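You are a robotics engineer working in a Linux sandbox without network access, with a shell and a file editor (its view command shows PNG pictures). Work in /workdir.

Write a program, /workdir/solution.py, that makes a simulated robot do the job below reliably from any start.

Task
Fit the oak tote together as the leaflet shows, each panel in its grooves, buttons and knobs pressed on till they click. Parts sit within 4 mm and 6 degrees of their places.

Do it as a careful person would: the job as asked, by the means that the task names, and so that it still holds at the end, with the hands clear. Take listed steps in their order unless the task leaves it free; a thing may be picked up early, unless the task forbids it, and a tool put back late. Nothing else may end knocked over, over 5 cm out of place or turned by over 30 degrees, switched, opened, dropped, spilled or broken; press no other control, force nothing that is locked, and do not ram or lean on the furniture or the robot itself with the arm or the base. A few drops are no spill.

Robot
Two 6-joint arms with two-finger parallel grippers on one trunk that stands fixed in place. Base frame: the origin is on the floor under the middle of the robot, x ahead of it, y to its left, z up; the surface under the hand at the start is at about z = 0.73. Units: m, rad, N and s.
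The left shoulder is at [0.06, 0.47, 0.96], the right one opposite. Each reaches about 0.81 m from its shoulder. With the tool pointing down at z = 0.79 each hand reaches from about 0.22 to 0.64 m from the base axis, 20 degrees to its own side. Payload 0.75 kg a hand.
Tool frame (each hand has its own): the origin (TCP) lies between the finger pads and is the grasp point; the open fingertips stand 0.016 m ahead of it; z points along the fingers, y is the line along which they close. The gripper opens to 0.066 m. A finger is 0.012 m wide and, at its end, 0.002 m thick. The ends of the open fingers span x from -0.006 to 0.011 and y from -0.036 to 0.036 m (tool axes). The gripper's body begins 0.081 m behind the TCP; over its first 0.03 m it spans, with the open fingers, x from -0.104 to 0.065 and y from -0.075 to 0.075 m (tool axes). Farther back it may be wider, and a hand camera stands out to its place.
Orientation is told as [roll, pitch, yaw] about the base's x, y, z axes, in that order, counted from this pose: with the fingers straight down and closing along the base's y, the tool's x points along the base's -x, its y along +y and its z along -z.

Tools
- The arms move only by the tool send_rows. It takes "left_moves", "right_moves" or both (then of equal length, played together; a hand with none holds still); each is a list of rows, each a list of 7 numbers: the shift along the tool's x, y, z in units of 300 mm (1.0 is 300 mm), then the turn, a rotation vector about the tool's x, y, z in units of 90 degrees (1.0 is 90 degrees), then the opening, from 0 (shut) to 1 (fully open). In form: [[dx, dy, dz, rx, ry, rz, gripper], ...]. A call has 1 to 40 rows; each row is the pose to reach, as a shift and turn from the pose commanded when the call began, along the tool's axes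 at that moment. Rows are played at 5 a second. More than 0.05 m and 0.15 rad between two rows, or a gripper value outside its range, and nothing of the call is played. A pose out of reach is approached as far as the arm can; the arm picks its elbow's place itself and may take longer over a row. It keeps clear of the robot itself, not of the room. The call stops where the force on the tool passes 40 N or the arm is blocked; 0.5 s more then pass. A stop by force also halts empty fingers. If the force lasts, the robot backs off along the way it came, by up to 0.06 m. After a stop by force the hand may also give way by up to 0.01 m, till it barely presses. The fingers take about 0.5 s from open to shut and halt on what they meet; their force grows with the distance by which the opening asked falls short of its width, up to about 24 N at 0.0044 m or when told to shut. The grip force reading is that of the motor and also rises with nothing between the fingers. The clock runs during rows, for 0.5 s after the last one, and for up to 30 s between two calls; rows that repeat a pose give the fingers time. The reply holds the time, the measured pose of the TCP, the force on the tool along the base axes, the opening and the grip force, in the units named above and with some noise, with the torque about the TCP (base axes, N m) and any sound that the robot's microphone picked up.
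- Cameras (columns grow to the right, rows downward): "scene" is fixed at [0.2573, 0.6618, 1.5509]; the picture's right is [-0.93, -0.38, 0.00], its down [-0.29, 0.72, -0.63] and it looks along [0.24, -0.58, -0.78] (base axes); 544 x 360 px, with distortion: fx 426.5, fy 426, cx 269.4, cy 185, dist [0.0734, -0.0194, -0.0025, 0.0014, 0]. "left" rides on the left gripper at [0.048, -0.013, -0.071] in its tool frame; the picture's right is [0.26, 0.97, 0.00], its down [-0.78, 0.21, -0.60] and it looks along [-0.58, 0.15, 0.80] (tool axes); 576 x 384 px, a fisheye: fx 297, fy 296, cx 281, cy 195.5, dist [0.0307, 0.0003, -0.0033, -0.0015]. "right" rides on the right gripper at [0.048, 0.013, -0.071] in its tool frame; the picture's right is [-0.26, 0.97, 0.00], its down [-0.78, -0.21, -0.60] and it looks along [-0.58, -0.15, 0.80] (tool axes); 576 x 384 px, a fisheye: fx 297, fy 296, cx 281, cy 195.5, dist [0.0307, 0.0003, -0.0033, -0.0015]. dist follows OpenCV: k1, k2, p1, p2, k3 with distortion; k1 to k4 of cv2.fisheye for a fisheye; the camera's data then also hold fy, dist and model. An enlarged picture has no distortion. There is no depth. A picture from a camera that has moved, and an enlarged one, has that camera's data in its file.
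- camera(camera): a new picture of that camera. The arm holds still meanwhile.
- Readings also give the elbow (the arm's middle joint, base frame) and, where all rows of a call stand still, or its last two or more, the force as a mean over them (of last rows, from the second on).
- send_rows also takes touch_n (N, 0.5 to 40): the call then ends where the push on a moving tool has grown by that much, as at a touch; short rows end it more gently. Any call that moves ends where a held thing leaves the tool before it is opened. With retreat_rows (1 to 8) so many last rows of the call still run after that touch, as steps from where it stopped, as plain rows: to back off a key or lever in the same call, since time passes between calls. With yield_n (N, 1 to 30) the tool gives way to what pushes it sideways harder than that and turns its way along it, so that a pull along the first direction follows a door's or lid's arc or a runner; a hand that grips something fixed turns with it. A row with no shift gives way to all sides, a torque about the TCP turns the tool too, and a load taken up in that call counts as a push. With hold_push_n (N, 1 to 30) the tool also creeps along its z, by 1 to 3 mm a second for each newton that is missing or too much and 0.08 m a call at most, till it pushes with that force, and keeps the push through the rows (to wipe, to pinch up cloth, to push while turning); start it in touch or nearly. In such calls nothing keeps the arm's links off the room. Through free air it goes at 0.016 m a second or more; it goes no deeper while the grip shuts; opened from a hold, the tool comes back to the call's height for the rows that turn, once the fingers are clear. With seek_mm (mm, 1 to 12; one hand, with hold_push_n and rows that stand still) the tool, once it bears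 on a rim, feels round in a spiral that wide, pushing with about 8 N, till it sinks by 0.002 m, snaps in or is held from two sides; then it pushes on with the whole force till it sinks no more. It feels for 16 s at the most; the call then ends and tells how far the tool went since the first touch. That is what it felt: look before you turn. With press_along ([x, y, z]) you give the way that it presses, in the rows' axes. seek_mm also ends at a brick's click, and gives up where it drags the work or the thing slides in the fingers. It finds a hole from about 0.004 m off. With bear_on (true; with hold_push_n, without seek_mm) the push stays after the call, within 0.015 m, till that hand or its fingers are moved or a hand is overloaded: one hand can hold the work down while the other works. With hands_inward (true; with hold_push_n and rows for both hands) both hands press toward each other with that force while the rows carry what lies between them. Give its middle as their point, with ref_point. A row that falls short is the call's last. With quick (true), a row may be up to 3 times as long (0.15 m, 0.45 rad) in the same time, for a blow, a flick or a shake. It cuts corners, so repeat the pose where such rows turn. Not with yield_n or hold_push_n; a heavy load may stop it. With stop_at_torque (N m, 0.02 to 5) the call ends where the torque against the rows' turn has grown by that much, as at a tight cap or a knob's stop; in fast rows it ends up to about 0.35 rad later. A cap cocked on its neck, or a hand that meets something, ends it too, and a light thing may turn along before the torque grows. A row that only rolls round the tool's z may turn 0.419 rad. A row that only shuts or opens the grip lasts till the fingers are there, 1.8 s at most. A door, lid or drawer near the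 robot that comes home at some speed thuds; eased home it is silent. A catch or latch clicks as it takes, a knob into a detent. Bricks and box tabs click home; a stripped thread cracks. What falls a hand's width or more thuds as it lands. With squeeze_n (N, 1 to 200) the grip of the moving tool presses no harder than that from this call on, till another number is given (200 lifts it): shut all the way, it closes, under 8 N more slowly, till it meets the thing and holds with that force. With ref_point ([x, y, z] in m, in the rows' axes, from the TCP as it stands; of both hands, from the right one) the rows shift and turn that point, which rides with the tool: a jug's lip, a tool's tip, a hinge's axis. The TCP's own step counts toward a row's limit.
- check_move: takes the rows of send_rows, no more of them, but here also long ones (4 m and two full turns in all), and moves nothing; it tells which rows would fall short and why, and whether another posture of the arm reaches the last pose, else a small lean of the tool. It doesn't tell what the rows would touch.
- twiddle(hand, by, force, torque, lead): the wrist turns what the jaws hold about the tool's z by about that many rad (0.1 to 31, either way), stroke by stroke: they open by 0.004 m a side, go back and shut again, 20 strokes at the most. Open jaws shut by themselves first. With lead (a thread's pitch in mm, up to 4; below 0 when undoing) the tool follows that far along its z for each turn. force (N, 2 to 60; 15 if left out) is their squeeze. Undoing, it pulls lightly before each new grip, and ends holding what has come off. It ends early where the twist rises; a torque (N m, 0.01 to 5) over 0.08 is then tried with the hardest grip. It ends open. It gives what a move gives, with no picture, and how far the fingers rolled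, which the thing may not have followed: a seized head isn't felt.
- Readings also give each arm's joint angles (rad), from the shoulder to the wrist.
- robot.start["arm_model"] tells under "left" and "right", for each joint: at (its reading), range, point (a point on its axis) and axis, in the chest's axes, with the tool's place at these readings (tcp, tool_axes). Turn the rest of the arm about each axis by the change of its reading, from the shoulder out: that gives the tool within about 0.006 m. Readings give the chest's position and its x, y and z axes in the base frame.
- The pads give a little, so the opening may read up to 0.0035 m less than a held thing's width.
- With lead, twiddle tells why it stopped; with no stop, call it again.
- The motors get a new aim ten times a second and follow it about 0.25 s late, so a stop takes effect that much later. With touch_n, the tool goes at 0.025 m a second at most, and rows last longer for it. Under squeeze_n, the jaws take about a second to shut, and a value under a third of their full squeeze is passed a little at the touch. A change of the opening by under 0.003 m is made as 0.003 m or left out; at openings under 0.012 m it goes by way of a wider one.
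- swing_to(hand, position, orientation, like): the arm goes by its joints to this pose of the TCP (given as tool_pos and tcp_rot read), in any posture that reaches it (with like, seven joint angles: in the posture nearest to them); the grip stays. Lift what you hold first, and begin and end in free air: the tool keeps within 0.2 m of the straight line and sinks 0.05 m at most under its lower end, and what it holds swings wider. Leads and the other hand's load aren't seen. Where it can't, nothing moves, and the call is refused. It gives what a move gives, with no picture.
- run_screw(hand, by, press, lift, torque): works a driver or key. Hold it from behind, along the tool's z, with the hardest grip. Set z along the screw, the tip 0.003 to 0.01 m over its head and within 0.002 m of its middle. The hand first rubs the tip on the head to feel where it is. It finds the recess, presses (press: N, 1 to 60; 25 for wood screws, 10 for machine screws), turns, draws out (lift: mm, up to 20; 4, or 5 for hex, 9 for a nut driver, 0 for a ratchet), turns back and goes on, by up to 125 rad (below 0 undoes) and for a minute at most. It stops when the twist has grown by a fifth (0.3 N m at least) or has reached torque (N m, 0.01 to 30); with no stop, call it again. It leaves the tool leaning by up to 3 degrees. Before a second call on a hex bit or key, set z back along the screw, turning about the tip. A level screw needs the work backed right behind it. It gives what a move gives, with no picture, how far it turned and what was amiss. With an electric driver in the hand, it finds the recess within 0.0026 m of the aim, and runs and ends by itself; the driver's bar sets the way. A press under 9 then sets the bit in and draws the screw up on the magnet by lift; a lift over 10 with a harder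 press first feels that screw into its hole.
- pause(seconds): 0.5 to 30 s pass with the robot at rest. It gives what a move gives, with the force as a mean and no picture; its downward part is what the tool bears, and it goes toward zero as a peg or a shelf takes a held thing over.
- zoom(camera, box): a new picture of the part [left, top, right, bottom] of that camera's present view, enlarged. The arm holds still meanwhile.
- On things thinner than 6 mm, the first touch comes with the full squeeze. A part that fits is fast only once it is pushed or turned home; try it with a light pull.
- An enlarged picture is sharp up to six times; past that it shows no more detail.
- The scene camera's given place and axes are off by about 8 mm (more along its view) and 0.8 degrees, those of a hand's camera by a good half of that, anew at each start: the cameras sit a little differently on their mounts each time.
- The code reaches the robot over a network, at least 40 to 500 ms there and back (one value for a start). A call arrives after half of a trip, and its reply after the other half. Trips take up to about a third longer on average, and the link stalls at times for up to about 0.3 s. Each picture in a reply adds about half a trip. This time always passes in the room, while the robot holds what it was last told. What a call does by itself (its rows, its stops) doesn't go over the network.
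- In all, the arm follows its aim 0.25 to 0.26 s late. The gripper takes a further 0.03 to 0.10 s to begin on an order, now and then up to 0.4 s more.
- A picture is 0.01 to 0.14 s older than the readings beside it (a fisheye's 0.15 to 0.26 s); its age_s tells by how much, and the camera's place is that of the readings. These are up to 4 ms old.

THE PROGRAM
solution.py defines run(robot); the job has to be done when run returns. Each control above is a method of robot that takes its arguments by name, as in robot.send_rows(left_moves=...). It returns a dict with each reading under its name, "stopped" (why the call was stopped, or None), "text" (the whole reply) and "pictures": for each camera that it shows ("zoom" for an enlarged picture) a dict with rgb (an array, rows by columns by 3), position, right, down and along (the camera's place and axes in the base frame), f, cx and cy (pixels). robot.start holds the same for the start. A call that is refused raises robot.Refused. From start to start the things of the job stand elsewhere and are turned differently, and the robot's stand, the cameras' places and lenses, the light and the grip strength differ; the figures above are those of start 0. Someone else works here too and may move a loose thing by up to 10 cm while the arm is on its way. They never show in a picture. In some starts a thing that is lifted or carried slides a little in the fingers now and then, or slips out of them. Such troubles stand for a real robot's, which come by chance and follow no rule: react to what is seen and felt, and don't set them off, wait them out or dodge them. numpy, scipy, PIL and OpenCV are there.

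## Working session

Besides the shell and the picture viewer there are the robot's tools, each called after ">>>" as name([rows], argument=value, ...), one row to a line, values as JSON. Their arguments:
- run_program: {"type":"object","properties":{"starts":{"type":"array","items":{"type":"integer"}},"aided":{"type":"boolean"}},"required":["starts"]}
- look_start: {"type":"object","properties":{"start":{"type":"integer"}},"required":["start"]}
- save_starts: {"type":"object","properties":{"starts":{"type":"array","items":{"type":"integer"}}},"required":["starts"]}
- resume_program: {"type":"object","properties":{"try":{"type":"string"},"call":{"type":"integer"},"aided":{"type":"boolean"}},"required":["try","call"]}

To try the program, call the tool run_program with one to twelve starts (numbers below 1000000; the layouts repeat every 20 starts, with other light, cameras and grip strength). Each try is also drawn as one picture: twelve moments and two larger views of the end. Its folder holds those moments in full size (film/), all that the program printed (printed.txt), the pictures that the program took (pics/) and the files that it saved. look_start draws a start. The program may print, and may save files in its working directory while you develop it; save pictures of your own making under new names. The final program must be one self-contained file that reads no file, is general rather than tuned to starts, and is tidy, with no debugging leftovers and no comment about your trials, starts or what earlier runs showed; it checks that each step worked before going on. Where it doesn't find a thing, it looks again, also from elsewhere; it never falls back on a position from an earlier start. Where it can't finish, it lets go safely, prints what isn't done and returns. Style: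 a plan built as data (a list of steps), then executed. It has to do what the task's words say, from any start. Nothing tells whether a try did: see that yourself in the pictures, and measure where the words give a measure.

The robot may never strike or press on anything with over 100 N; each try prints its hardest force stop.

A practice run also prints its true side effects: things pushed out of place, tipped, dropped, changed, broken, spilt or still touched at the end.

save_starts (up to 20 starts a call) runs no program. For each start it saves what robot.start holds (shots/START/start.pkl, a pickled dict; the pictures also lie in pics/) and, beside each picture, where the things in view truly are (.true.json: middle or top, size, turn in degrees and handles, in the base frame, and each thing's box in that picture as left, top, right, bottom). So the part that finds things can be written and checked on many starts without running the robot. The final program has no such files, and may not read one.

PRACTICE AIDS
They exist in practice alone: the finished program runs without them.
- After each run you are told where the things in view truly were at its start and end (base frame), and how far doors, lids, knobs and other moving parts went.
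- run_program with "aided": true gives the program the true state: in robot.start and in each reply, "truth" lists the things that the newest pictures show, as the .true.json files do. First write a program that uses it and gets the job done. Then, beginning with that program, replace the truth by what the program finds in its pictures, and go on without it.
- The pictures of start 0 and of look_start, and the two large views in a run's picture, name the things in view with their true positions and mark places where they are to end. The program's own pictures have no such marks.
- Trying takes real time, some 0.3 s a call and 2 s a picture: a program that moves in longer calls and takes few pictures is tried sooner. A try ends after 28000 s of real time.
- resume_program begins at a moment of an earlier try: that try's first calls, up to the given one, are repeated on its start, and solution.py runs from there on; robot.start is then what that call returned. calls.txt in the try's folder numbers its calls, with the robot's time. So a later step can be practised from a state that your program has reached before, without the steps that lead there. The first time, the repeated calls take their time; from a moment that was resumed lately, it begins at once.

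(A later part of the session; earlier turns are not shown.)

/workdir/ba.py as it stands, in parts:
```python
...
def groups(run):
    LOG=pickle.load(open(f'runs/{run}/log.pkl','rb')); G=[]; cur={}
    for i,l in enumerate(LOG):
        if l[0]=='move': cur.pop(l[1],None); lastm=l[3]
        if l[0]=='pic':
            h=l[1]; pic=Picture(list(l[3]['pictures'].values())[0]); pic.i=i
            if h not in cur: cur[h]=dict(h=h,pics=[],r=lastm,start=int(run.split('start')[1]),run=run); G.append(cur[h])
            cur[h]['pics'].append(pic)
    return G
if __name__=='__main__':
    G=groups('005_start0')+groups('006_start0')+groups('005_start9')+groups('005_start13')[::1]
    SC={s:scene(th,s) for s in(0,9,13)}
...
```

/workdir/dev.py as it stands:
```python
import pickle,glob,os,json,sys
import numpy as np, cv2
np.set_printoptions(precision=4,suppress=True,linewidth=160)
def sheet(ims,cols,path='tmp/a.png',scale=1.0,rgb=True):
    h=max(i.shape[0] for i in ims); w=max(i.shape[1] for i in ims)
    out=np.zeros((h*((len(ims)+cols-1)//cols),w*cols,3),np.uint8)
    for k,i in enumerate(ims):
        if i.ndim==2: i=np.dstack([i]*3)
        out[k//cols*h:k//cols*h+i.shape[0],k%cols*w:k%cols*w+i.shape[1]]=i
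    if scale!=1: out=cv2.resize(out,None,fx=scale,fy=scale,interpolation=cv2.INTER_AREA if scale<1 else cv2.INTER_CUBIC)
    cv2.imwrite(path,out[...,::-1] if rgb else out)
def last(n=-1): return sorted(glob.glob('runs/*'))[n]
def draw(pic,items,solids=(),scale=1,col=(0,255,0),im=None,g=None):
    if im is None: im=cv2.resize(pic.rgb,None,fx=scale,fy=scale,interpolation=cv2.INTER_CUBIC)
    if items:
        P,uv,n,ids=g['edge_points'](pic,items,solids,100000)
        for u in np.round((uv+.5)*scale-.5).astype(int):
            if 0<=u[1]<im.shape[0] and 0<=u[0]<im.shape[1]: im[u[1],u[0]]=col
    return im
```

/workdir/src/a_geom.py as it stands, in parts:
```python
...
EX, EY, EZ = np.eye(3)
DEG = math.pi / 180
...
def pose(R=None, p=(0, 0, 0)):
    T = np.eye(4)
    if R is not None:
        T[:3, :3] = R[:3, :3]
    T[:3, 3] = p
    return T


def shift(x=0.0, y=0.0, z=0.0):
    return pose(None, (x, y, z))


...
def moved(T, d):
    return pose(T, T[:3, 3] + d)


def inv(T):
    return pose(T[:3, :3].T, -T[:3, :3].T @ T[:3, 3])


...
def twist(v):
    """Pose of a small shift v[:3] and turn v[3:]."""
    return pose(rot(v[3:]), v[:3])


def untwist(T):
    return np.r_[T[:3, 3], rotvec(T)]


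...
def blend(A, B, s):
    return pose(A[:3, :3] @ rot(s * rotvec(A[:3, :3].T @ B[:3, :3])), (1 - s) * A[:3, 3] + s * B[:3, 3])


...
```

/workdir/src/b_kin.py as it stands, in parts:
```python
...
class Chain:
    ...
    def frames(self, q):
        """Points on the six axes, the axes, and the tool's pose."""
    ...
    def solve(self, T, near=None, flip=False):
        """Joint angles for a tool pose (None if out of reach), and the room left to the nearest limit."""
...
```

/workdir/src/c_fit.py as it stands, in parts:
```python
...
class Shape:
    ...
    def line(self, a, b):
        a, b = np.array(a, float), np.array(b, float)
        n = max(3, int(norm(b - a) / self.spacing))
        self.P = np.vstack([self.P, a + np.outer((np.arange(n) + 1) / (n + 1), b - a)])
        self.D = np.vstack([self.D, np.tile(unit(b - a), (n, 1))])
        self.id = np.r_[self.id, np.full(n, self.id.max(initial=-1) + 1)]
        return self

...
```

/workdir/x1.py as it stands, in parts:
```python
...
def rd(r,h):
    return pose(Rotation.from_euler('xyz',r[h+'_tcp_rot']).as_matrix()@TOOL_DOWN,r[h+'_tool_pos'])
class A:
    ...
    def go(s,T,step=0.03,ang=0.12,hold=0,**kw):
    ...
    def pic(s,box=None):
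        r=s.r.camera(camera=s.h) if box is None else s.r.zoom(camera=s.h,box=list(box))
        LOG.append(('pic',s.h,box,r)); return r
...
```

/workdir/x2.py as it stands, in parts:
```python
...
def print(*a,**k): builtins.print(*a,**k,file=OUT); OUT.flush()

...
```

```bash
cd /workdir && cat t3.py; cat fing2.py
```

```text
from dev import *
exec(open('src/a_geom.py').read()+open('src/b_kin.py').read()+open('src/c_fit.py').read()+open('x1.py').read())
th,G=pickle.load(open('tmp/ba.pkl','rb'))
st=pickle.load(open('shots/0/start.pkl','rb'))
CH={h:Chain(st['arm_model'][h],np.array([0,0,.96])) for h in('left','right')}
def grav(ch,q):
    P,A,T=ch.frames(q)
    m=[(0.8,(P[1]+P[2])/2*1.0,1),(0.8,(P[2]+P[3])/2,2),(0.9,P[3]+T[:3,2]*.08-T[:3,0]*.015,5)]
    return np.array([sum(np.dot(np.cross(c-P[j],-9.81*EZ*w),A[j]) for w,c,k in m if k>=j) for j in range(6)])
data={}
for g in G:
    if g['h']=='scene' or 'info' not in g: continue
    h=g['h']; tool=rd(g['r'],h); q=np.array(g['r'][h+'_joint angles'])[[0,1,3,4,5,6]]
    data.setdefault((g['start'],h),[]).append((g,tool,q))
for key,L in data.items():
    ch=CH[key[1]]; rows=[]; prev=None
    for g,tool,q in L:
        P,A,T=ch.frames(q); p=tool[:3,3]
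        E=shift(*-p)@g['T']@inv(g['told'])@shift(*p); y=untwist(E)
        J=np.vstack([np.cross(A,p-P).T,A.T]); R=tool[:3,:3]
        M=np.zeros((6,6)); M[:3,:3]=R; M[3:,3:]=R
        tau=grav(ch,q); dq=np.sign(q-prev) if prev is not None else q*0; prev=q
        cov=np.linalg.inv(g['info']+np.eye(6)); 
        rows.append((y,dict(off=J,mount=M,sag=J*tau,sgn=J*np.tanh(tau/.05),dir=J*dq,lin=J*q,sin=np.hstack([J*np.sin(q),J*np.cos(q)]),sin2=np.hstack([J*np.sin(2*q),J*np.cos(2*q)]),base=np.block([[np.eye(3),-skews(p-ch.shoulder)],[np.zeros((3,3)),np.eye(3)]])),np.sqrt(np.diag(cov)),J))
    W=np.array([1e3]*3+[1/DEG*4]*3)
    print(key,len(rows),'rms',np.sqrt(np.mean([r[0]**2 for r in rows],0))*W/[1,1,1,4,4,4],'meas',np.median([r[2] for r in rows],0)*W/[1,1,1,4,4,4])
    for names in (['off','mount'],['off','mount','sag'],['off','mount','sag','dir'],['off','mount','sag','sgn'],['off','mount','sag','lin'],['off','mount','sag','sin'],['off','mount','sag','base'],['off','mount','sag','sgn','dir','sin']):
        X=np.vstack([np.hstack([r[1][n] for n in names])*W[:,None] for r in rows]); Y=np.concatenate([r[0]*W for r in rows]); w=np.ones(len(Y))
        for _ in range(5):
            x=np.linalg.solve(X.T@(X*w[:,None])+np.eye(X.shape[1])*100,X.T@(w*Y)); e=Y-X@x; w=1/(1+(e/2)**2)
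        e=e.reshape(-1,6)/[1,1,1,4,4,4]
        print('  ',names[2:],np.round(1.48*np.median(np.abs(e),0),2), np.round(x[12:]/DEG,2) if names[-1] in('sgn','dir','sag') else '')
from dev import *
exec(open('src/a_geom.py').read()+open('src/b_kin.py').read()+open('src/c_fit.py').read()+open('x1.py').read())
D=[]
for rgb,f,c,model,dist,M,gap,key in pickle.load(open('tmp/fing.pkl','rb')):
    p=Picture(dict(rgb=rgb,f=f[0],fy=f[1],cx=c[0],cy=c[1],right=EX,down=EY,along=EZ,position=[0,0,0],**({'dist':dist,'model':model} if model else {})))
    p.gap=gap;p.key=key+(model,); D.append(p)
def nominal(h):
    s=1 if h=='right' else -1
    U,_,V=np.linalg.svd(np.array([[-.256*s,-.7755,-.577],[.9667,-.206*s,-.152*s],[0,-.5967,.8025]]))
    return pose(U@V,(.0483,.0128*s,-.0708))
M={p.key:nominal(p.key[1]) for p in D}
th=np.array([11.,1.5,-22.,2.,1.6,17.,14.,17.])
def fingers(th,gap):
    xb,xa,xc,yc,yt,xd,yd,xe=th/1000; s=Shape(.001)
    def line(a,b,n):
        s.spacing=norm(np.array(a)-b)/(n+.5); s.line(a,b)
    for u in(-1,1):
        g=gap/2
        line((xa,u*g,.016),(xb,u*g,.016),12); line((xa,u*g,.016),(xc,u*(g+yc),-.04),40); line((xb,u*(g+yt),.016),(xd,u*(g+yd),-.013),40)
    return s
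for p in D:
    if p.gap<.06: continue
    p.T=M[p.key]; f=fit([p],[(fingers(th,p.gap),np.eye(4))],[],p.T[:3,3],spread(3.5,.5),guesses=150); M[p.key]=inv(f.motion)@p.T
for it in range(12):
    A_=np.eye(len(th))*.01; b_=np.zeros(len(th)); back=[]; res=[]
    for key in M:
        rows=[]
        for pic in D:
            if pic.key!=key or pic.gap<.02: continue
            pic.T=M[key]; eye=pic.T[:3,3]; S=fingers(th,pic.gap); dP=np.stack([(fingers(th+e*1e-3,pic.gap).P-S.P)/1e-3 for e in np.eye(len(th))],-1)
            uv=pic.project(S.P); ok=pic.inside(uv,6); Pp=S.P[ok]; uv=uv[ok]
            t_=unit(pic.project(Pp+S.D[ok]*1e-4)-uv); n=np.column_stack([-t_[:,1],t_[:,0]])
            sl=np.stack([np.sum((pic.project(Pp+e*1e-5)-uv)*n,1) for e in np.eye(3)],1)/1e-5
            sig=np.maximum(np.linalg.norm(sl,axis=1)*.002*.75**it,.8)
            o,st=edge_candidates(pic,uv,n,int(min(35,2.5*sig.max()+2)))
            w=st**2*np.exp(-.5*(o/sig[:,None])**2); tot=w.sum(1); r=(w*o).sum(1)/(tot+1e-9); w=tot/(tot+.15)/sig**2*.3
            res.append(r[tot>.3]); rows.append((np.hstack([sl,np.cross(Pp-eye,sl),np.einsum('ni,nik->nk',sl,dP[ok])]),r,w))
        J,r,w=(np.concatenate(x) for x in zip(*rows)); H=J.T@(J*w[:,None]); gr=J.T@(w*r)
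        Pi=np.linalg.inv(spread(3,.4)); N=nominal(key[1]); gr[:6]+=Pi@np.r_[M[key][:3,3]-N[:3,3],rotvec(M[key][:3,:3]@N[:3,:3].T)]
        Hi=np.linalg.inv(H[:6,:6]+Pi); A_+=H[6:,6:]-H[6:,:6]@Hi@H[:6,6:]; b_+=gr[6:]-H[6:,:6]@Hi@gr[:6]; back.append((key,Hi,H[:6,6:],gr[:6]))
    d=np.linalg.solve(A_,b_); th+=d
    for key,Hi,B,gr in back:
        e=M[key][:3,3].copy(); M[key]=inv(shift(*e)@twist(Hi@(gr-B@d))@shift(*-e))@M[key]
print(np.std(np.concatenate(res)),th)
E=np.array([np.r_[(M[k][:3,3]-nominal(k[1])[:3,3])*1000,rotvec(M[k][:3,:3]@nominal(k[1])[:3,:3].T)/DEG] for k in M])
print('mean',E.mean(0),'sd',E.std(0))
for k,e in zip(M,E):
    if k[0]==9: print(k,e)
ims=[]
for i in(0,2,7,10,13,21):
    p=D[i]; p.T=M[p.key]; ims.append(draw(p,[(fingers(th,p.gap),np.eye(4))],g=globals())[:440])
sheet(ims,3)
```

```bash
cd /workdir && cat > /tmp/v.py <<'E'
from dev import *
fs=sorted(glob.glob('runs/006_start0/pics/*.png'))
ims=[cv2.imread(f)[...,::-1] for f in fs if any(k in f for k in('006_z','007_z','008_z','009_z','014_z','022_z','027_z','033_z','040_z','046_z','052_z','060_z'))]
sheet(ims,4,scale=.7)
E
PYTHONPATH=. python /tmp/v.py
```

```text
Traceback (most recent call last):
  File "/tmp/v.py", line 1, in <module>
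    from dev import *
  File "/workdir/dev.py", line 2, in <module>
    import numpy as np, cv2
ModuleNotFoundError: No module named 'cv2'
```

View /workdir/tmp/a.png

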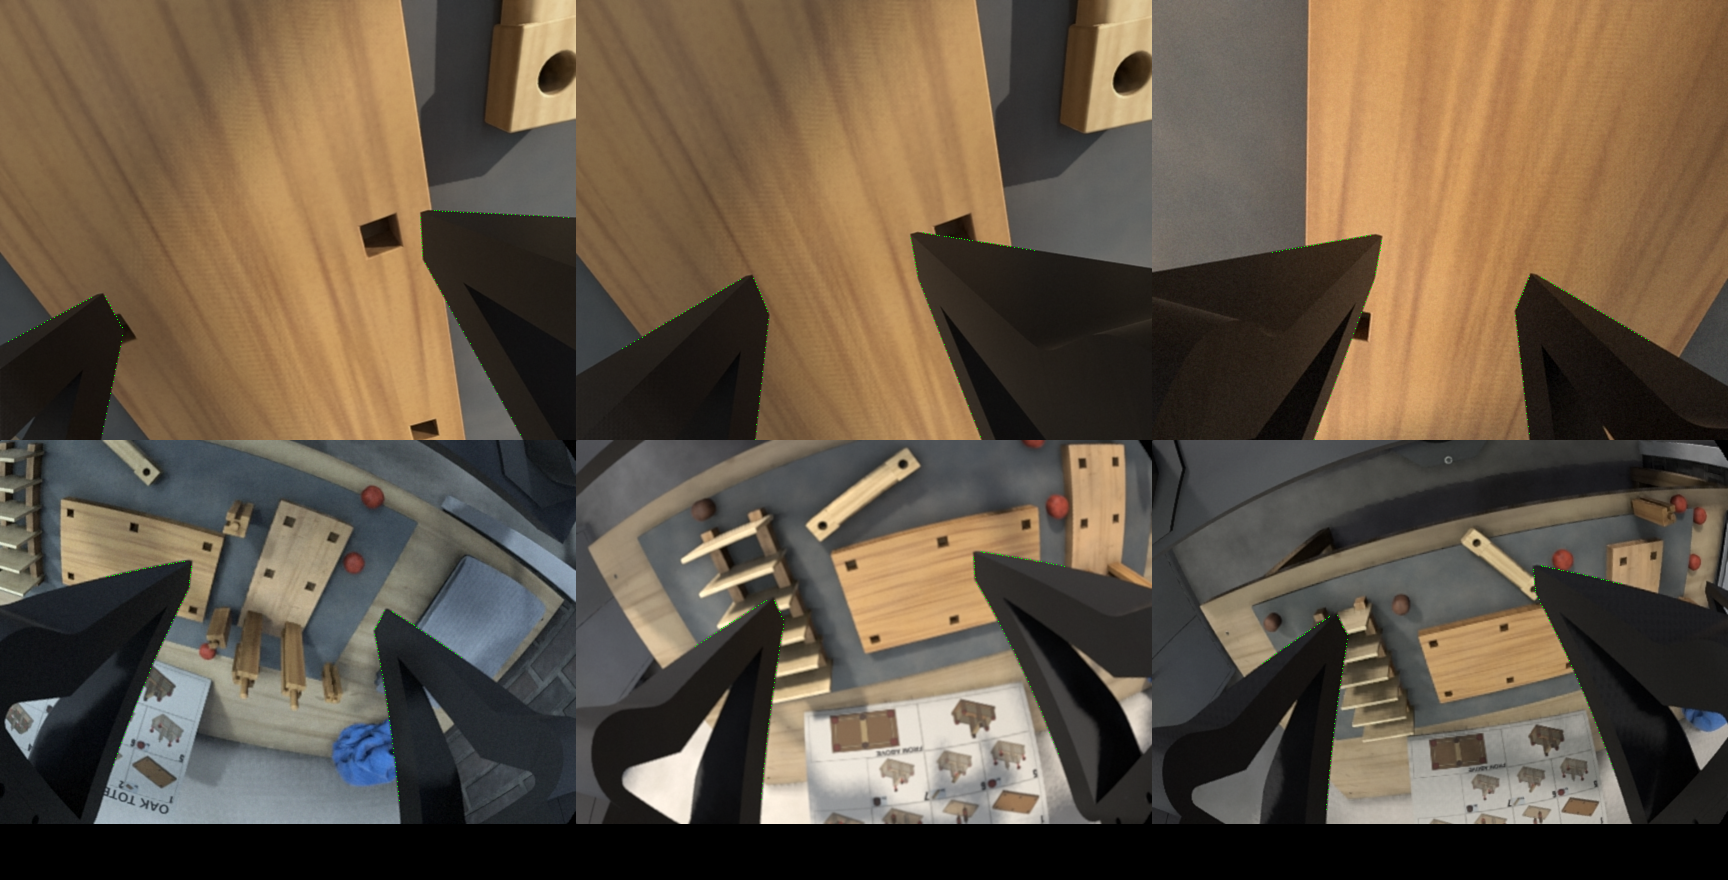

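```bash
cd /workdir && echo $PYTHONPATH && cp /tmp/v.py v.py && python v.py
```

```text
(no output)
```

View /workdir/tmp/a.png

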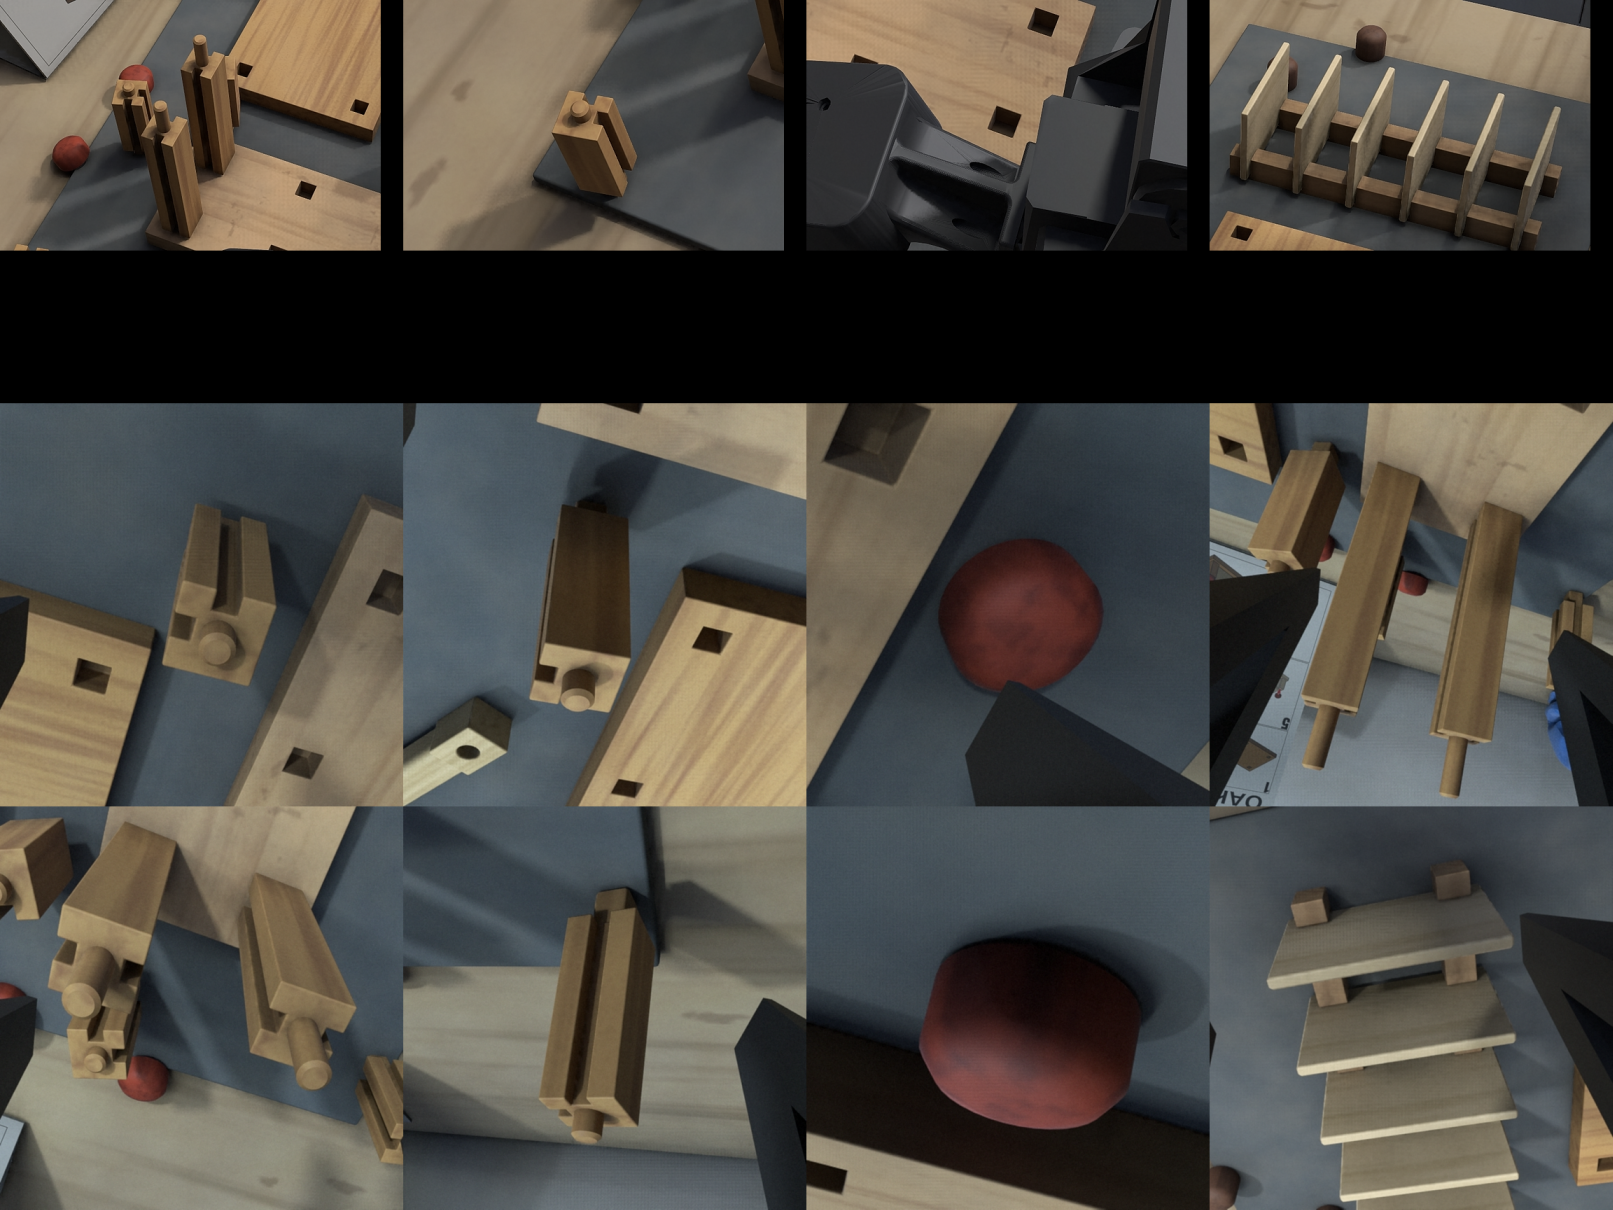

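```bash
cd /workdir && export OMP_NUM_THREADS=1 OPENBLAS_NUM_THREADS=1 && cat > t4.py <<'E'
from dev import *
exec(open('src/a_geom.py').read()+open('src/b_kin.py').read()+open('src/c_fit.py').read()+open('x1.py').read())
from scipy.optimize import least_squares
th,G=pickle.load(open('tmp/ba.pkl','rb'))
def nominal(h):
    s=1 if h=='right' else -1
    U,_,V=np.linalg.svd(np.array([[-.256*s,-.7755,-.577],[.9667,-.206*s,-.152*s],[0,-.5967,.8025]]))
    return pose(U@V,(.0483,.0128*s,-.0708))
def grav(ch,q):
    P,A,T=ch.frames(q)
    m=[(0.8,(P[1]+P[2])/2*1.0,1),(0.8,(P[2]+P[3])/2,2),(0.9,P[3]+T[:3,2]*.08-T[:3,0]*.015,5)]
    return np.array([sum(np.dot(np.cross(c-P[j],-9.81*EZ*w),A[j]) for w,c,k in m if k>=j) for j in range(6)])
data={}
for g in G:
    if g['h']=='scene' or 'info' not in g: continue
    h=g['h']; tool=rd(g['r'],h); q=np.array(g['r'][h+'_joint angles'])[[0,1,3,4,5,6]]
    data.setdefault((g['start'],h),[]).append((g,tool,q))
for key,L in data.items():
    st=pickle.load(open(f'shots/{key[0]}/start.pkl','rb')); ch=Chain(st['arm_model'][key[1]],np.array(st['chest position']))
    E=np.array([untwist(inv(ch.frames(q)[2])@tool) for g,tool,q in L]); 
    Q=[ch.solve(tool,q)[0] for g,tool,q in L]
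    M=np.array([untwist(inv(nominal(key[1]))@inv(tool)@g['told']) for g,tool,q in L])
    print(key,'fk-read',E.mean(0)*1e3,E.std(0)*1e3,'told mount',M.mean(0)*1e3,M.std(0)*1e3)
    tau=[grav(ch,q) for q in Q]
    sd=np.r_[[.003]*3,[.5*DEG]*3,[2*DEG]*6,[1*DEG]*6,[.003]*3,[.4*DEG]*3,[.5*DEG]*6]
    def res(x,prior=True):
        x=x*sd; out=[]
        for (g,tool,q),q2,t in zip(L,Q,tau):
            T=shift(*ch.shoulder)@twist(x[:6])@shift(*-ch.shoulder)@ch.frames(q2+x[6:12]+x[12:18]*t+x[24:30]*np.tanh(t/.03))[2]
            C=T@nominal(key[1])@twist(x[18:24]); e=untwist(inv(T)@g['T']@inv(C)@T)
            out.append(e/np.r_[[.0005]*3,[.1*DEG]*3])
        out=np.concatenate(out)
        return np.r_[out,x/sd] if prior else out.reshape(-1,6)*[.5,.5,.5,.1,.1,.1]
    s=least_squares(res,np.zeros(30),loss='soft_l1'); x=s.x*sd
    print('  res',1.48*np.median(np.abs(res(s.x,False)),0))
    print('  base',np.round(x[:3]*1e3,1),np.round(x[3:6]/DEG,2),'off',np.round(x[6:12]/DEG,2),'\n  sag',np.round(x[12:18]/DEG,2),'mount',np.round(x[18:21]*1e3,1),np.round(x[21:24]/DEG,2),'play',np.round(x[24:]/DEG,2))
print(np.round(np.array(tau)[::4],2)); print(ch.range)
E
python t4.py
```

```text
(0, 'right') fk-read [-0.0451  0.1048  0.0031 -0.1707 -0.8762  0.805 ] [0.2614 0.247  0.3409 1.0043 1.0695 1.0948] told mount [ 0.1845  0.9308 -0.4538  0.6578 -0.4068 -0.8774] [0.2818 0.3499 0.3017 0.8647 0.8843 0.8011]
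  res [0.2211 0.2458 0.2976 0.0453 0.1018 0.0571]
  base [ 3.7 -0.7 -0.8] [ 0.16  0.31 -0.03] off [-0.42 -0.3  -0.03  1.18  1.25 -4.87] 
  sag [-0.    0.   -0.01 -0.12 -0.03 -0.07] mount [ 1.1  0.3 -2.3] [-0.28  0.23 -0.05] play [ 0.   -0.02 -0.    0.02  0.02  0.02]
(0, 'left') fk-read [-0.1239 -0.0161  0.0379 -0.1109 -0.7252 -0.8282] [0.342  0.2745 0.341  0.9956 1.0156 1.0664] told mount [ 0.2534 -0.0507  0.0656  0.0823  0.2699 -0.4632] [0.5086 0.442  0.4123 1.0864 0.8807 0.7926]
  res [0.2732 0.2404 0.2559 0.0713 0.0758 0.0431]
  base [-3.4 -1.6 -0.7] [ 0.07  0.45 -0.02] off [ 0.38 -0.31 -0.29 -1.28 -0.58  5.03] 
  sag [ 0.    0.01 -0.02 -0.28 -0.08 -0.  ] mount [-1.8 -1.9  0.8] [-0.25  0.02 -0.04] play [-0.   -0.02 -0.02  0.04 -0.02  0.  ]
(9, 'right') fk-read [-0.0178  0.0493 -0.2741 -0.1132 -0.6565  0.5868] [0.3903 0.3116 0.4167 1.1082 1.1608 1.0482] told mount [ 0.0978  0.9839 -0.2632  1.013  -0.7976  0.104 ] [0.3564 0.2873 0.2817 1.0914 1.2002 0.8325]
  res [0.342  0.4073 0.3648 0.0795 0.0824 0.0905]
  base [ 3.1 -1.1 -1.4] [ 0.28  0.01 -0.03] off [-0.52 -0.25  0.41  1.85  1.17  2.63] 
  sag [ 0.    0.05 -0.16  0.04  0.31 -0.04] mount [0.6 1.8 4.3] [-0.24  0.36  0.38] play [ 0.   -0.02  0.02 -0.01 -0.02  0.02]
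(9, 'left') fk-read [ 0.0143  0.0325 -0.1086 -0.1826 -0.6942 -0.6943] [0.3594 0.2905 0.3087 1.0083 1.0468 1.0188] told mount [0.2155 0.2184 0.2631 0.5279 0.2258 0.1702] [0.4764 0.4672 0.3891 1.4314 1.113  0.8364]
  res [0.2962 0.4876 0.3232 0.1145 0.0713 0.0734]
  base [8.9 1.1 0.1] [-0.05  0.33  0.03] off [-0.44 -0.49  0.52  1.37  2.38 -4.98] 
  sag [ 0.    0.02 -0.08 -0.01 -0.09 -0.04] mount [-0.6  3.  -1.7] [-0.11 -0.19 -0.22] play [-0.   -0.03  0.03 -0.02 -0.03  0.04]
(13, 'right') fk-read [-0.1499 -0.0058  0.0772 -0.0565 -0.7645  0.7385] [0.2781 0.4558 0.3221 1.0166 0.8927 1.1375] told mount [ 0.1873  1.0778 -0.3711  0.7847 -1.1451 -0.3511] [0.347  0.2432 0.2679 1.2753 1.0996 0.7529]
  res [0.1654 0.3576 0.2858 0.0704 0.0708 0.0471]
  base [ 5.1 -0.7  1.3] [ 0.06 -0.2  -0.02] off [-0.28  0.12  0.7   0.83  1.1   1.88] 
  sag [-0.    0.02 -0.11 -0.11  0.18 -0.03] mount [-1.   1.4 -1.4] [-0.06  0.02  0.11] play [-0.    0.01  0.04  0.01 -0.03  0.  ]
(13, 'left') fk-read [-0.0392  0.0071  0.0179 -0.4011 -0.6978 -0.8674] [0.352  0.333  0.2833 1.0142 0.7576 0.9159] told mount [ 0.1942  0.1646  0.267   0.432  -0.5664  0.6017] [0.4897 0.5348 0.5553 1.4104 1.4241 1.0843]
  res [0.2106 0.3434 0.1705 0.0987 0.0806 0.0864]
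  base [9.1 0.6 0.1] [-0.46  0.21  0.03] off [-0.54  0.88 -0.75  0.93  3.67  1.12] 
  sag [ 0.   -0.04  0.07  0.09 -0.34 -0.02] mount [1.1 2.4 0.5] [-0.22 -0.14 -0.07] play [ 0.    0.05 -0.04 -0.04 -0.04 -0.  ]
[[ 0.    6.76  3.78  0.29  0.19  0.02]
 [ 0.    9.43  3.96 -0.12  0.15 -0.02]
 [ 0.    7.89  3.66  0.07  0.11  0.03]
 [ 0.    8.62  3.87  0.22  0.17 -0.01]
 [ 0.    9.27  3.81  0.22  0.02  0.02]]
[[-3.0543  3.0543]
 [-1.8151  1.2217]
 [ 0.0349  3.1067]
 [-3.0543  3.0543]
 [-1.8326  2.1991]
 [-3.0543  3.0543]]
```

```bash
cd /workdir && cat > t5.py <<'E'
from dev import *
exec(open('src/a_geom.py').read()+open('src/b_kin.py').read()+open('src/c_fit.py').read()+open('x1.py').read())
LOG=pickle.load(open('runs/007_start9/log.pkl','rb')); st=LOG[0][3]
ch=Chain(st['arm_model']['right'],np.array(st['chest position']))
out={}
for l in LOG:
    if len(l)==6:
        qc=ch.solve(l[2])[0]; q=ch.solve(rd(l[3],'right'))[0]; j=l[4]
        out.setdefault(j,[]).append((l[5],(q[j]-qc[j])*1e3+l[5],(q-qc)*1e3))
for j,v in out.items():
    print(j,' '.join(f'{u}:{x:.1f}' for u,x,_ in v))
print(LOG[5][3]['text'])
E
python t5.py
```

```text
0 4:-0.1 8:7.1 12:7.7 16:11.8 20:15.0 24:19.2 28:24.8 32:29.8 28:29.8 24:24.7 20:21.8 16:18.1 12:12.2 8:11.5 4:7.4 0:1.6 -4:-2.1 -8:-7.2 -12:-8.3 -16:-14.4 -20:-21.1 -24:-21.6 -20:-21.8 -16:-16.7 -12:-15.2 -8:-10.3 -4:-5.1 0:-0.3
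1 4:-2.4 8:-0.7 12:-0.3 16:4.2 20:12.4 24:15.7 28:17.5 32:21.1 28:21.2 24:21.7 20:21.6 16:21.0 12:20.9 8:21.3 4:21.1 0:21.0 -4:18.8 -8:15.1 -12:11.0 -16:8.1 -20:3.2 -24:-1.7 -20:-2.6 -16:-2.5 -12:-1.8 -8:-3.0 -4:-3.0 0:-3.3
2 4:2.0 8:2.4 12:3.9 16:5.7 20:9.3 24:13.7 28:23.4 32:24.2 28:24.0 24:23.0 20:23.4 16:22.3 12:8.6 8:6.1 4:5.8 0:5.2 -4:-5.0 -8:-7.3 -12:-9.7 -16:-15.9 -20:-17.4 -24:-21.4 -20:-17.5 -16:-19.2 -12:-17.9 -8:-17.0 -4:-12.9 0:-11.7
3 4:6.2 8:5.5 12:16.1 16:18.2 20:18.5 24:20.1 28:31.6 32:31.6 28:33.5 24:30.3 20:28.1 16:27.6 12:16.3 8:13.8 4:14.9 0:3.7 -4:0.3 -8:1.6 -12:-10.5 -16:-10.5 -20:-10.0 -24:-11.4 -20:-11.4 -16:-11.5 -12:-8.3 -8:-8.4 -4:-5.1 0:-0.6
4 4:3.6 8:13.2 12:13.0 16:12.5 20:11.8 24:28.0 28:28.0 32:29.3 28:28.0 24:32.9 20:20.4 16:20.0 12:23.6 8:8.1 4:8.2 0:8.2 -4:-3.2 -8:-3.9 -12:-2.2 -16:-13.4 -20:-15.5 -24:-15.1 -20:-14.6 -16:-14.6 -12:-11.5 -8:-11.5 -4:-9.6 0:4.6
5 4:-4.3 8:9.3 12:9.4 16:14.3 20:14.4 24:14.5 28:19.4 32:19.4 28:19.5 24:19.3 20:19.9 16:20.9 12:17.9 8:17.9 4:3.8 0:3.8 -4:3.9 -8:3.2 -12:-10.3 -16:-10.3 -20:-22.6 -24:-24.7 -20:-24.5 -16:-24.5 -12:-19.0 -8:-19.0 -4:-4.6 0:-4.6
t: 7.1
left_tool_pos: [0.3016, 0.4009, 1.0492]
left_tcp_rot: [-0.005, -0.002, 0.002]
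left_contact_force: [5.8, -2.2, 1.6]
left_mean force: [5.51, -2.12, 1.03]
left_wrist_torque: [0.03, -0.18, 0.02]
left_finger_gap: 0.066
left_grip_force: 0.0
left_joint angles: [0.276, -0.358, 0.0, 1.97, 0.003, 1.525, 0.276]
left_elbow: [0.013, 0.4832, 1.2617]
right_tool_pos: [0.4402, -0.0997, 0.9051]
right_tcp_rot: [0.009, -0.269, 0.342]
right_contact_force: [1.6, 0.8, 3.4]
right_mean force: [0.69, 1.02, 3.28]
right_wrist_torque: [-0.08, 0.18, -0.06]
right_finger_gap: 0.066
right_grip_force: 0.1
right_joint angles: [0.815, 0.506, 0.0, 1.388, -0.133, 1.007, 0.529]
right_elbow: [0.1959, -0.3261, 1.1931]
right joints allow a turn about the tool's z of: [2.443, -3.491]
chest position: [0.0001, 0.0001, 0.9598]
chest axes: [[1.0, 0.0, 0.0], [0.0, 1.0, 0.0], [0.0, 0.0, 1.0]]
```

```bash
cd /workdir && cat > x3.py <<'E'
import builtins
OUT=open('out.txt','w')
def print(*a,**k): builtins.print(*a,**k,file=OUT); OUT.flush()
np.set_printoptions(precision=1,suppress=True,linewidth=200)
def play(a,Ts,**kw):
    rows=[]
    for T in Ts:
        v=untwist(inv(a.cmd)@T); rows.append(list(v[:3]/0.3)+list(v[3:]/(math.pi/2))+[a.grip])
    r=a.r.send_rows(**{a.h+'_moves':rows},**kw); a.cmd=Ts[-1].copy(); a.now=rd(r,a.h); return r
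def run(robot):
    L,R=A(robot,'left'),A(robot,'right'); rng=np.random.default_rng(0)
    L.go(P(.3,.4,1.05))
    for T0 in (P(.44,-.1,.9,20,15),P(.53,-.02,.9,0,45)):
        R.go(T0); q0=R.ch.solve(T0)[0]; F=lambda d:R.ch.frames(q0+d*1e-3)[2]
        s=np.array([.4,1,-1,1,1,1.])
        qd=R.ch.solve(moved(T0,EZ*.02))[0]; up=(qd-q0)*1e3
        S={'dither':[s*a*(-1)**k for k,a in enumerate(np.linspace(30,4,14))]+[s*0]*2,
           'dither2':[s*a*(-1)**(k//2) for k,a in enumerate(np.repeat(np.linspace(20,4,9),2))]+[s*0]*2,
           'fast':[s*30,s*30,s*30,s*0,s*0],
           'mid':[s*30,s*30]+[s*a for a in np.linspace(30,0,5)]+[s*0],
           'ease':[s*40,s*40]+[s*a for a in (40,26,16,9,4,1,0)]+[s*0],
           'slow':[s*30,s*30]+[s*a for a in np.linspace(30,0,14)]+[s*0],
           'down':[up*a for a in (1,1,1,.75,.5,.25,0,0)]}
        for name,seq in S.items():
            E=[];Q=[]
            for i in range(6):
                d=rng.normal(size=6)*12
                play(R,[F(d),F(d)]+[F(x) for x in seq]); E.append(np.r_[(R.now[:3,3]-T0[:3,3])*1e3]); Q.append((R.ch.solve(R.now)[0]-q0)*1e3)
            r=robot.pause(seconds=2); 
            print(name,'mm',np.mean(E,0),np.std(E,0),'mrad',np.mean(Q,0),np.std(Q,0),'creep',(rd(r,'right')[:3,3]-R.now[:3,3])*1e3)
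    r=R.pic(); p=r['pictures']['right']; print({k:v for k,v in p.items() if k!='rgb'})
    r=robot.swing_to(hand='right',position=[.52,-.02,.9],orientation=[0,-.785,0]); print(r['text'])
    r=robot.swing_to(hand='right',position=[.4,-.06,.95],orientation=[0,-1.2,1.57]); print(r['text'])
    r=robot.swing_to(hand='left',position=[.4,.06,.95],orientation=[0,-1.2,-1.57]); print(r['text'])
    L.cmd=P(.4,.06,.95,-90,68.75)
    for goal in (P(.4,-.0,.95,-90,68.75),P(.4,-.03,.95,-90,68.75),P(.4,-.06,.98,-90,68.75),P(.4,-.06,.97,-90,68.75),P(.4,-.06,.95,-90,68.75)):
        rows=[]
        for i in range(1,9):
            v=untwist(inv(L.cmd)@blend(L.cmd,goal,i/8)); rows.append(list(v[:3]/0.3)+list(v[3:]/(math.pi/2))+[1])
        try: print(robot.check_move(left_moves=rows))
        except robot.Refused as e: print('refused',e)
E
cat src/a_geom.py src/b_kin.py x1.py x3.py > solution.py
```

```text
(no output)
```

>>> run_program(starts=[9])

```text
start 9: the program ran to its end; ended at 352 s after 110 calls; force stops 0; side effects: none; picture: runs/008_start9/film.png
truly, at the start (base frame, m): corner post middle [0.572, 0.402, 0.787], turned -74.0 degrees; corner post middle [0.637, 0.265, 0.787], turned 155.0 degrees; corner post middle [0.294, 0.423, 0.778], turned -4.0 degrees; corner post middle [0.58, 0.29, 0.787], turned -45.0 degrees; tall post middle [0.52, 0.225, 0.835], turned -90.0 degrees; tall post middle [0.52, 0.291, 0.835], turned -90.0 degrees; ply panel middle [0.335, -0.23, 0.778], turned -90.0 degrees; ply panel middle [0.381, -0.23, 0.778], turned -90.0 degrees; ply panel middle [0.427, -0.23, 0.778], turned -90.0 degrees; ply panel middle [0.473, -0.23, 0.778], turned -90.0 degrees; ply panel middle [0.519, -0.23, 0.778], turned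 -90.0 degrees; ply panel middle [0.565, -0.23, 0.778], turned -90.0 degrees; carrying bar middle [0.349, -0.08, 0.749], turned 80.0 degrees; red button middle [0.288, 0.336, 0.748], turned -148.0 degrees; red button middle [0.476, 0.364, 0.748], turned 139.0 degrees; red button middle [0.309, 0.12, 0.748], turned 169.0 degrees
truly, at the end (base frame, m): corner post middle [0.572, 0.402, 0.787], turned -74.0 degrees; corner post middle [0.637, 0.265, 0.787], turned 155.0 degrees; corner post middle [0.294, 0.423, 0.778], turned -4.0 degrees; corner post middle [0.58, 0.29, 0.787], turned -45.0 degrees; tall post middle [0.52, 0.225, 0.835], turned -90.0 degrees; tall post middle [0.52, 0.291, 0.835], turned -90.0 degrees; ply panel middle [0.335, -0.23, 0.778], turned -90.0 degrees; ply panel middle [0.381, -0.23, 0.778], turned -90.0 degrees; ply panel middle [0.427, -0.23, 0.778], turned -90.0 degrees; ply panel middle [0.473, -0.23, 0.778], turned -90.0 degrees; ply panel middle [0.519, -0.23, 0.778], turned -90.0 degrees; ply panel middle [0.565, -0.23, 0.778], turned -90.0 degrees; carrying bar middle [0.349, -0.08, 0.749], turned 80.0 degrees; red button middle [0.288, 0.336, 0.748], turned -148.0 degrees; red button middle [0.476, 0.364, 0.748], turned 139.0 degrees; red button middle [0.309, 0.12, 0.748], turned 169.0 degrees
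```

```bash
cd /workdir && cat $(ls -d runs/* | tail -1)/out.txt | cut -c1-600 | grep -v -E "^(left|right)_(wrist|finger|grip|elbow|contact)|^chest"
```

```text
left t 2.1 err mm [ 3.5  0.7 -0.3] deg [-0.2 -0.2  0.1] F [5.6, -2.4, 2.1] None []
right t 3.9 err mm [-0.3  0.4  5.8] deg [ 0.5  0.1 -0.3] F [1.2, 0.9, 3.1] None []
dither mm [-0.9 -0.1 -4.2] [0.7 0.6 1.3] mrad [ 0.1  8.  -0.5  3.1  1.4 -0.6] [1.  1.2 2.5 1.7 2.8 1.9] creep [-0.1 -0.1  0.1]
dither2 mm [-1.3 -0.1 -4.4] [0.4 0.6 1. ] mrad [ 0.   7.9 -0.   5.2  2.2 -1.2] [1.2 2.4 2.3 1.4 2.  2.1] creep [0.2 0.  0.4]
fast mm [-1.5  0.7 -7.9] [0.5 0.4 0.9] mrad [ 0.5 17.3 -5.   8.   4.4  1.3] [1.4 1.2 3.1 1.9 3.9 1.8] creep [ 0.  -0.1  0.4]
mid mm [-1.5  1.7 -8.6] [0.4 0.3 0.7] mrad [ 2.3 21.5 -9.8  6.6  6.8  3.2] [1.2 1.  3.6 2.6 3.8 3.3] creep [-0.1 -0.3  0.3]
ease mm [-1.8  1.4 -8.5] [0.3 0.1 0.3] mrad [ 1.5 19.7 -7.4  8.8  5.4  2. ] [0.9 0.9 1.6 2.6 1.8 2.1] creep [ 0.3 -0.2  0.3]
slow mm [-1.4  1.6 -8.7] [0.2 0.4 0.3] mrad [ 2.3 20.8 -7.9  5.9  4.   3.5] [0.6 0.9 1.8 1.4 2.  2.1] creep [-0.1 -0.2  0.4]
down mm [0.7 1.7 3.7] [0.4 0.7 1.4] mrad [ 0.1 -2.  -8.9  4.4  5.  -3.5] [1.2 1.6 2.6 4.1 2.7 4.1] creep [-0.3 -0.3 -0.5]
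right t 174.8 err mm [-1.9 -1.6  1.2] deg [ 0.4  0.6 -0.1] F [-9.7, -14.1, 0.3] None []
dither mm [-0.6 -0.2 -8.3] [0.5 0.5 2.3] mrad [ 0.2 15.1 -5.3  4.   3.2 -1.5] [0.8 4.7 2.7 2.3 3.1 3.5] creep [ 0.  -0.1  0.4]
dither2 mm [-1.2 -0.4 -6.8] [0.6 0.5 1.5] mrad [ 0.5 12.5 -6.7  8.9  8.3 -5.8] [0.6 2.1 4.6 1.4 3.5 2.2] creep [0.2 0.4 0.7]
fast mm [ -1.2   0.1 -12.5] [0.5 0.6 1.6] mrad [  1.   24.8 -12.7   8.9   8.8  -0.2] [1.  2.9 2.9 1.2 1.3 2.7] creep [ 0.  -0.2  0.1]
mid mm [ -1.9   1.1 -12.9] [0.3 0.6 1.8] mrad [  2.6  26.2 -14.3  10.1   8.9  -1.1] [1.2 2.8 5.5 2.7 4.4 3.8] creep [-0.1 -0.2  0.5]
ease mm [ -2.    0.7 -15.5] [0.3 0.5 0.4] mrad [  2.2  29.9 -13.8  10.4   8.5  -2.2] [0.6 1.2 3.1 3.1 2.1 3.5] creep [ 0.  -0.2  0.5]
slow mm [ -1.7   0.6 -14.1] [0.1 0.4 1. ] mrad [  2.2  28.7 -15.3   9.6  10.2  -1.8] [0.7 1.3 2.  2.1 1.7 2.7] creep [0.  0.4 1.1]
down mm [0.5 1.  0.5] [0.8 0.7 3.2] mrad [ -0.5   5.2 -13.6   8.8   6.5  -6.8] [1.5 3.7 6.5 2.7 4.9 2.6] creep [-0.4  0.  -0.8]
{'position': array([ 0.4, -0. ,  0.9]), 'right': array([0.2, 1. , 0.2]), 'down': array([ 0.1, -0.2,  1. ]), 'along': array([ 1. , -0.2, -0.2]), 'f': 297.0, 'cx': 281.0, 'cy': 195.5, 'fy': 296.0, 'dist': array([ 0.,  0., -0., -0.]), 'model': 'fisheye', 'age_s': 0.201}
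t: 345.3
left_tool_pos: [0.3, 0.4015, 1.0504]
left_tcp_rot: [-0.009, -0.007, 0.002]
left_joint angles: [0.274, -0.367, 0.0, 1.976, 0.005, 1.525, 0.274]
right_tool_pos: [0.5179, -0.0227, 0.8777]
right_tcp_rot: [-0.035, -0.764, 0.023]
right_joint angles: [0.955, 0.86, 0.0, 1.009, -0.784, 0.953, 1.312]
t: 348.3
left_tool_pos: [0.3, 0.4014, 1.0504]
left_tcp_rot: [-0.009, -0.007, 0.002]
left_joint angles: [0.274, -0.367, 0.0, 1.976, 0.005, 1.525, 0.274]
right_tool_pos: [0.3997, -0.0593, 0.9335]
right_tcp_rot: [0.073, -1.178, 1.499]
right_joint angles: [0.585, 0.442, 0.0, 1.841, -1.52, -0.887, 0.988]
t: 351.1
left_tool_pos: [0.3968, 0.0635, 0.942]
left_tcp_rot: [-0.04, -1.184, -1.539]
left_joint angles: [0.579, 0.415, 0.0, 1.854, 1.609, 0.899, -2.152]
right_tool_pos: [0.3994, -0.0597, 0.9336]
right_tcp_rot: [0.073, -1.176, 1.499]
right_joint angles: [0.585, 0.44, 0.0, 1.843, -1.52, -0.887, 0.988]
{'stopped': None, 'text': 'every row is in reach', 'every row is in reach': '', 'pictures': {}}
{'stopped': None, 'text': 'every row is in reach', 'every row is in reach': '', 'pictures': {}}
{'stopped': None, 'text': 'every row is in reach', 'every row is in reach': '', 'pictures': {}}
{'stopped': None, 'text': 'every row is in reach', 'every row is in reach': '', 'pictures': {}}
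{'stopped': None, 'text': 'every row is in reach', 'every row is in reach': '', 'pictures': {}}
```

```bash
cd /workdir && export OMP_NUM_THREADS=1 OPENBLAS_NUM_THREADS=1 && cat > t6.py <<'E'
from dev import *
exec(open('src/a_geom.py').read()+open('src/b_kin.py').read()+open('src/c_fit.py').read()+open('x1.py').read())
def grav(ch,q):
    P,A,T=ch.frames(q)
    m=[(0.8,(P[1]+P[2])/2*1.0,1),(0.8,(P[2]+P[3])/2,2),(0.9,P[3]+T[:3,2]*.08-T[:3,0]*.015,5)]
    return np.array([sum(np.dot(np.cross(c-P[j],-9.81*EZ*w),A[j]) for w,c,k in m if k>=j) for j in range(6)])
D={}
for run in ['005_start0','005_start9','005_start13','006_start0','006_start12']:
    LOG=pickle.load(open(f'runs/{run}/log.pkl','rb')); st=pickle.load(open(f'shots/{run.split("start")[1]}/start.pkl','rb'))
    for h in('left','right'):
        ch=Chain(st['arm_model'][h],np.array(st['chest position'])); prev=rd(st,h)
        for l in LOG:
            if l[0]=='move' and l[1]==h:
                qr=np.array(l[3][h+'_joint angles'])[[0,1,3,4,5,6]]
                qc=ch.solve(l[2],qr)[0]; q=ch.solve(rd(l[3],h),qr)[0]; qp=ch.solve(blend(prev,l[2],.85),qr)[0]; prev=l[2]
                if qc is None or q is None or qp is None or np.abs(q-qc).max()>.08: continue
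                D.setdefault((run.split('start')[1],h),[]).append((q,q-qc,qc-qp,grav(ch,q),ch.frames(q)[2]))
al=sum(D.values(),[])
im=np.full((600,1800,3),255,np.uint8)
for j in range(6):
    t=np.array([d[3][j] for d in al]); 
    for k,(key,L) in enumerate(D.items()):
        for q,e,v,tau,T in L:
            x=(tau[j]-t.min())/(np.ptp(t)+1e-9) if j else np.random.rand()
            cv2.circle(im,(int(j*300+10+280*x),int(300-e[j]*8000)),3,(0,0,255) if v[j]>0 else (255,0,0),-1 if abs(v[j])>.004 else 1)
    cv2.putText(im,f'{t.min():.1f}..{t.max():.1f}',(j*300+10,20),0,.6,(0,0,0))
    X=np.array([[1,d[3][j],np.tanh(d[2][j]/.004),np.tanh(d[2][j]/.004)*abs(d[3][j])] for d in al]); y=np.array([d[1][j] for d in al])*1e3
    w=np.linalg.lstsq(X,y,rcond=None)[0]; print(j,w,np.std(y-X@w), [round(np.mean([d[1][j]*1e3-w@[1,d[3][j],np.tanh(d[2][j]/.004),np.tanh(d[2][j]/.004)*abs(d[3][j])] for d in L]),1) for L in D.values()])
for y in range(-30,31,10): cv2.line(im,(0,300-y*8),(1800,300-y*8),(200,200,200))
cv2.imwrite('tmp/a.png',im)
E
python t6.py
```

```text
0 [-0.483   0.     -1.0688  0.    ] 3.0468047907896074 [np.float64(-0.6), np.float64(-0.7), np.float64(0.5), np.float64(0.9), np.float64(0.9), np.float64(0.2), np.float64(-1.1), np.float64(-1.1)]
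1 [-9.9087  2.7467 -1.3816 -1.3089] 8.140891351432506 [np.float64(3.8), np.float64(-4.7), np.float64(2.2), np.float64(-2.3), np.float64(7.2), np.float64(-4.2), np.float64(1.8), np.float64(-8.4)]
2 [ 22.9728  -6.9929 -18.9609   3.9104] 10.106967675510113 [np.float64(-1.6), np.float64(5.4), np.float64(-3.3), np.float64(-0.8), np.float64(-6.2), np.float64(2.5), np.float64(2.8), np.float64(5.1)]
3 [ 1.895  -4.9717 -4.7523 12.9756] 7.708572772347302 [np.float64(3.0), np.float64(6.2), np.float64(-8.5), np.float64(0.2), np.float64(-8.9), np.float64(1.3), np.float64(5.4), np.float64(1.3)]
4 [ 3.9339 -2.1964 -1.9143 -0.6282] 6.8593009189515834 [np.float64(0.0), np.float64(-3.4), np.float64(0.4), np.float64(1.6), np.float64(5.5), np.float64(-0.6), np.float64(-2.6), np.float64(-4.8)]
5 [ -2.1558  26.3997  -2.7949 -12.9213] 6.01439957633638 [np.float64(-2.0), np.float64(-2.0), np.float64(3.3), np.float64(1.8), np.float64(2.5), np.float64(-1.0), np.float64(-2.9), np.float64(1.4)]
```

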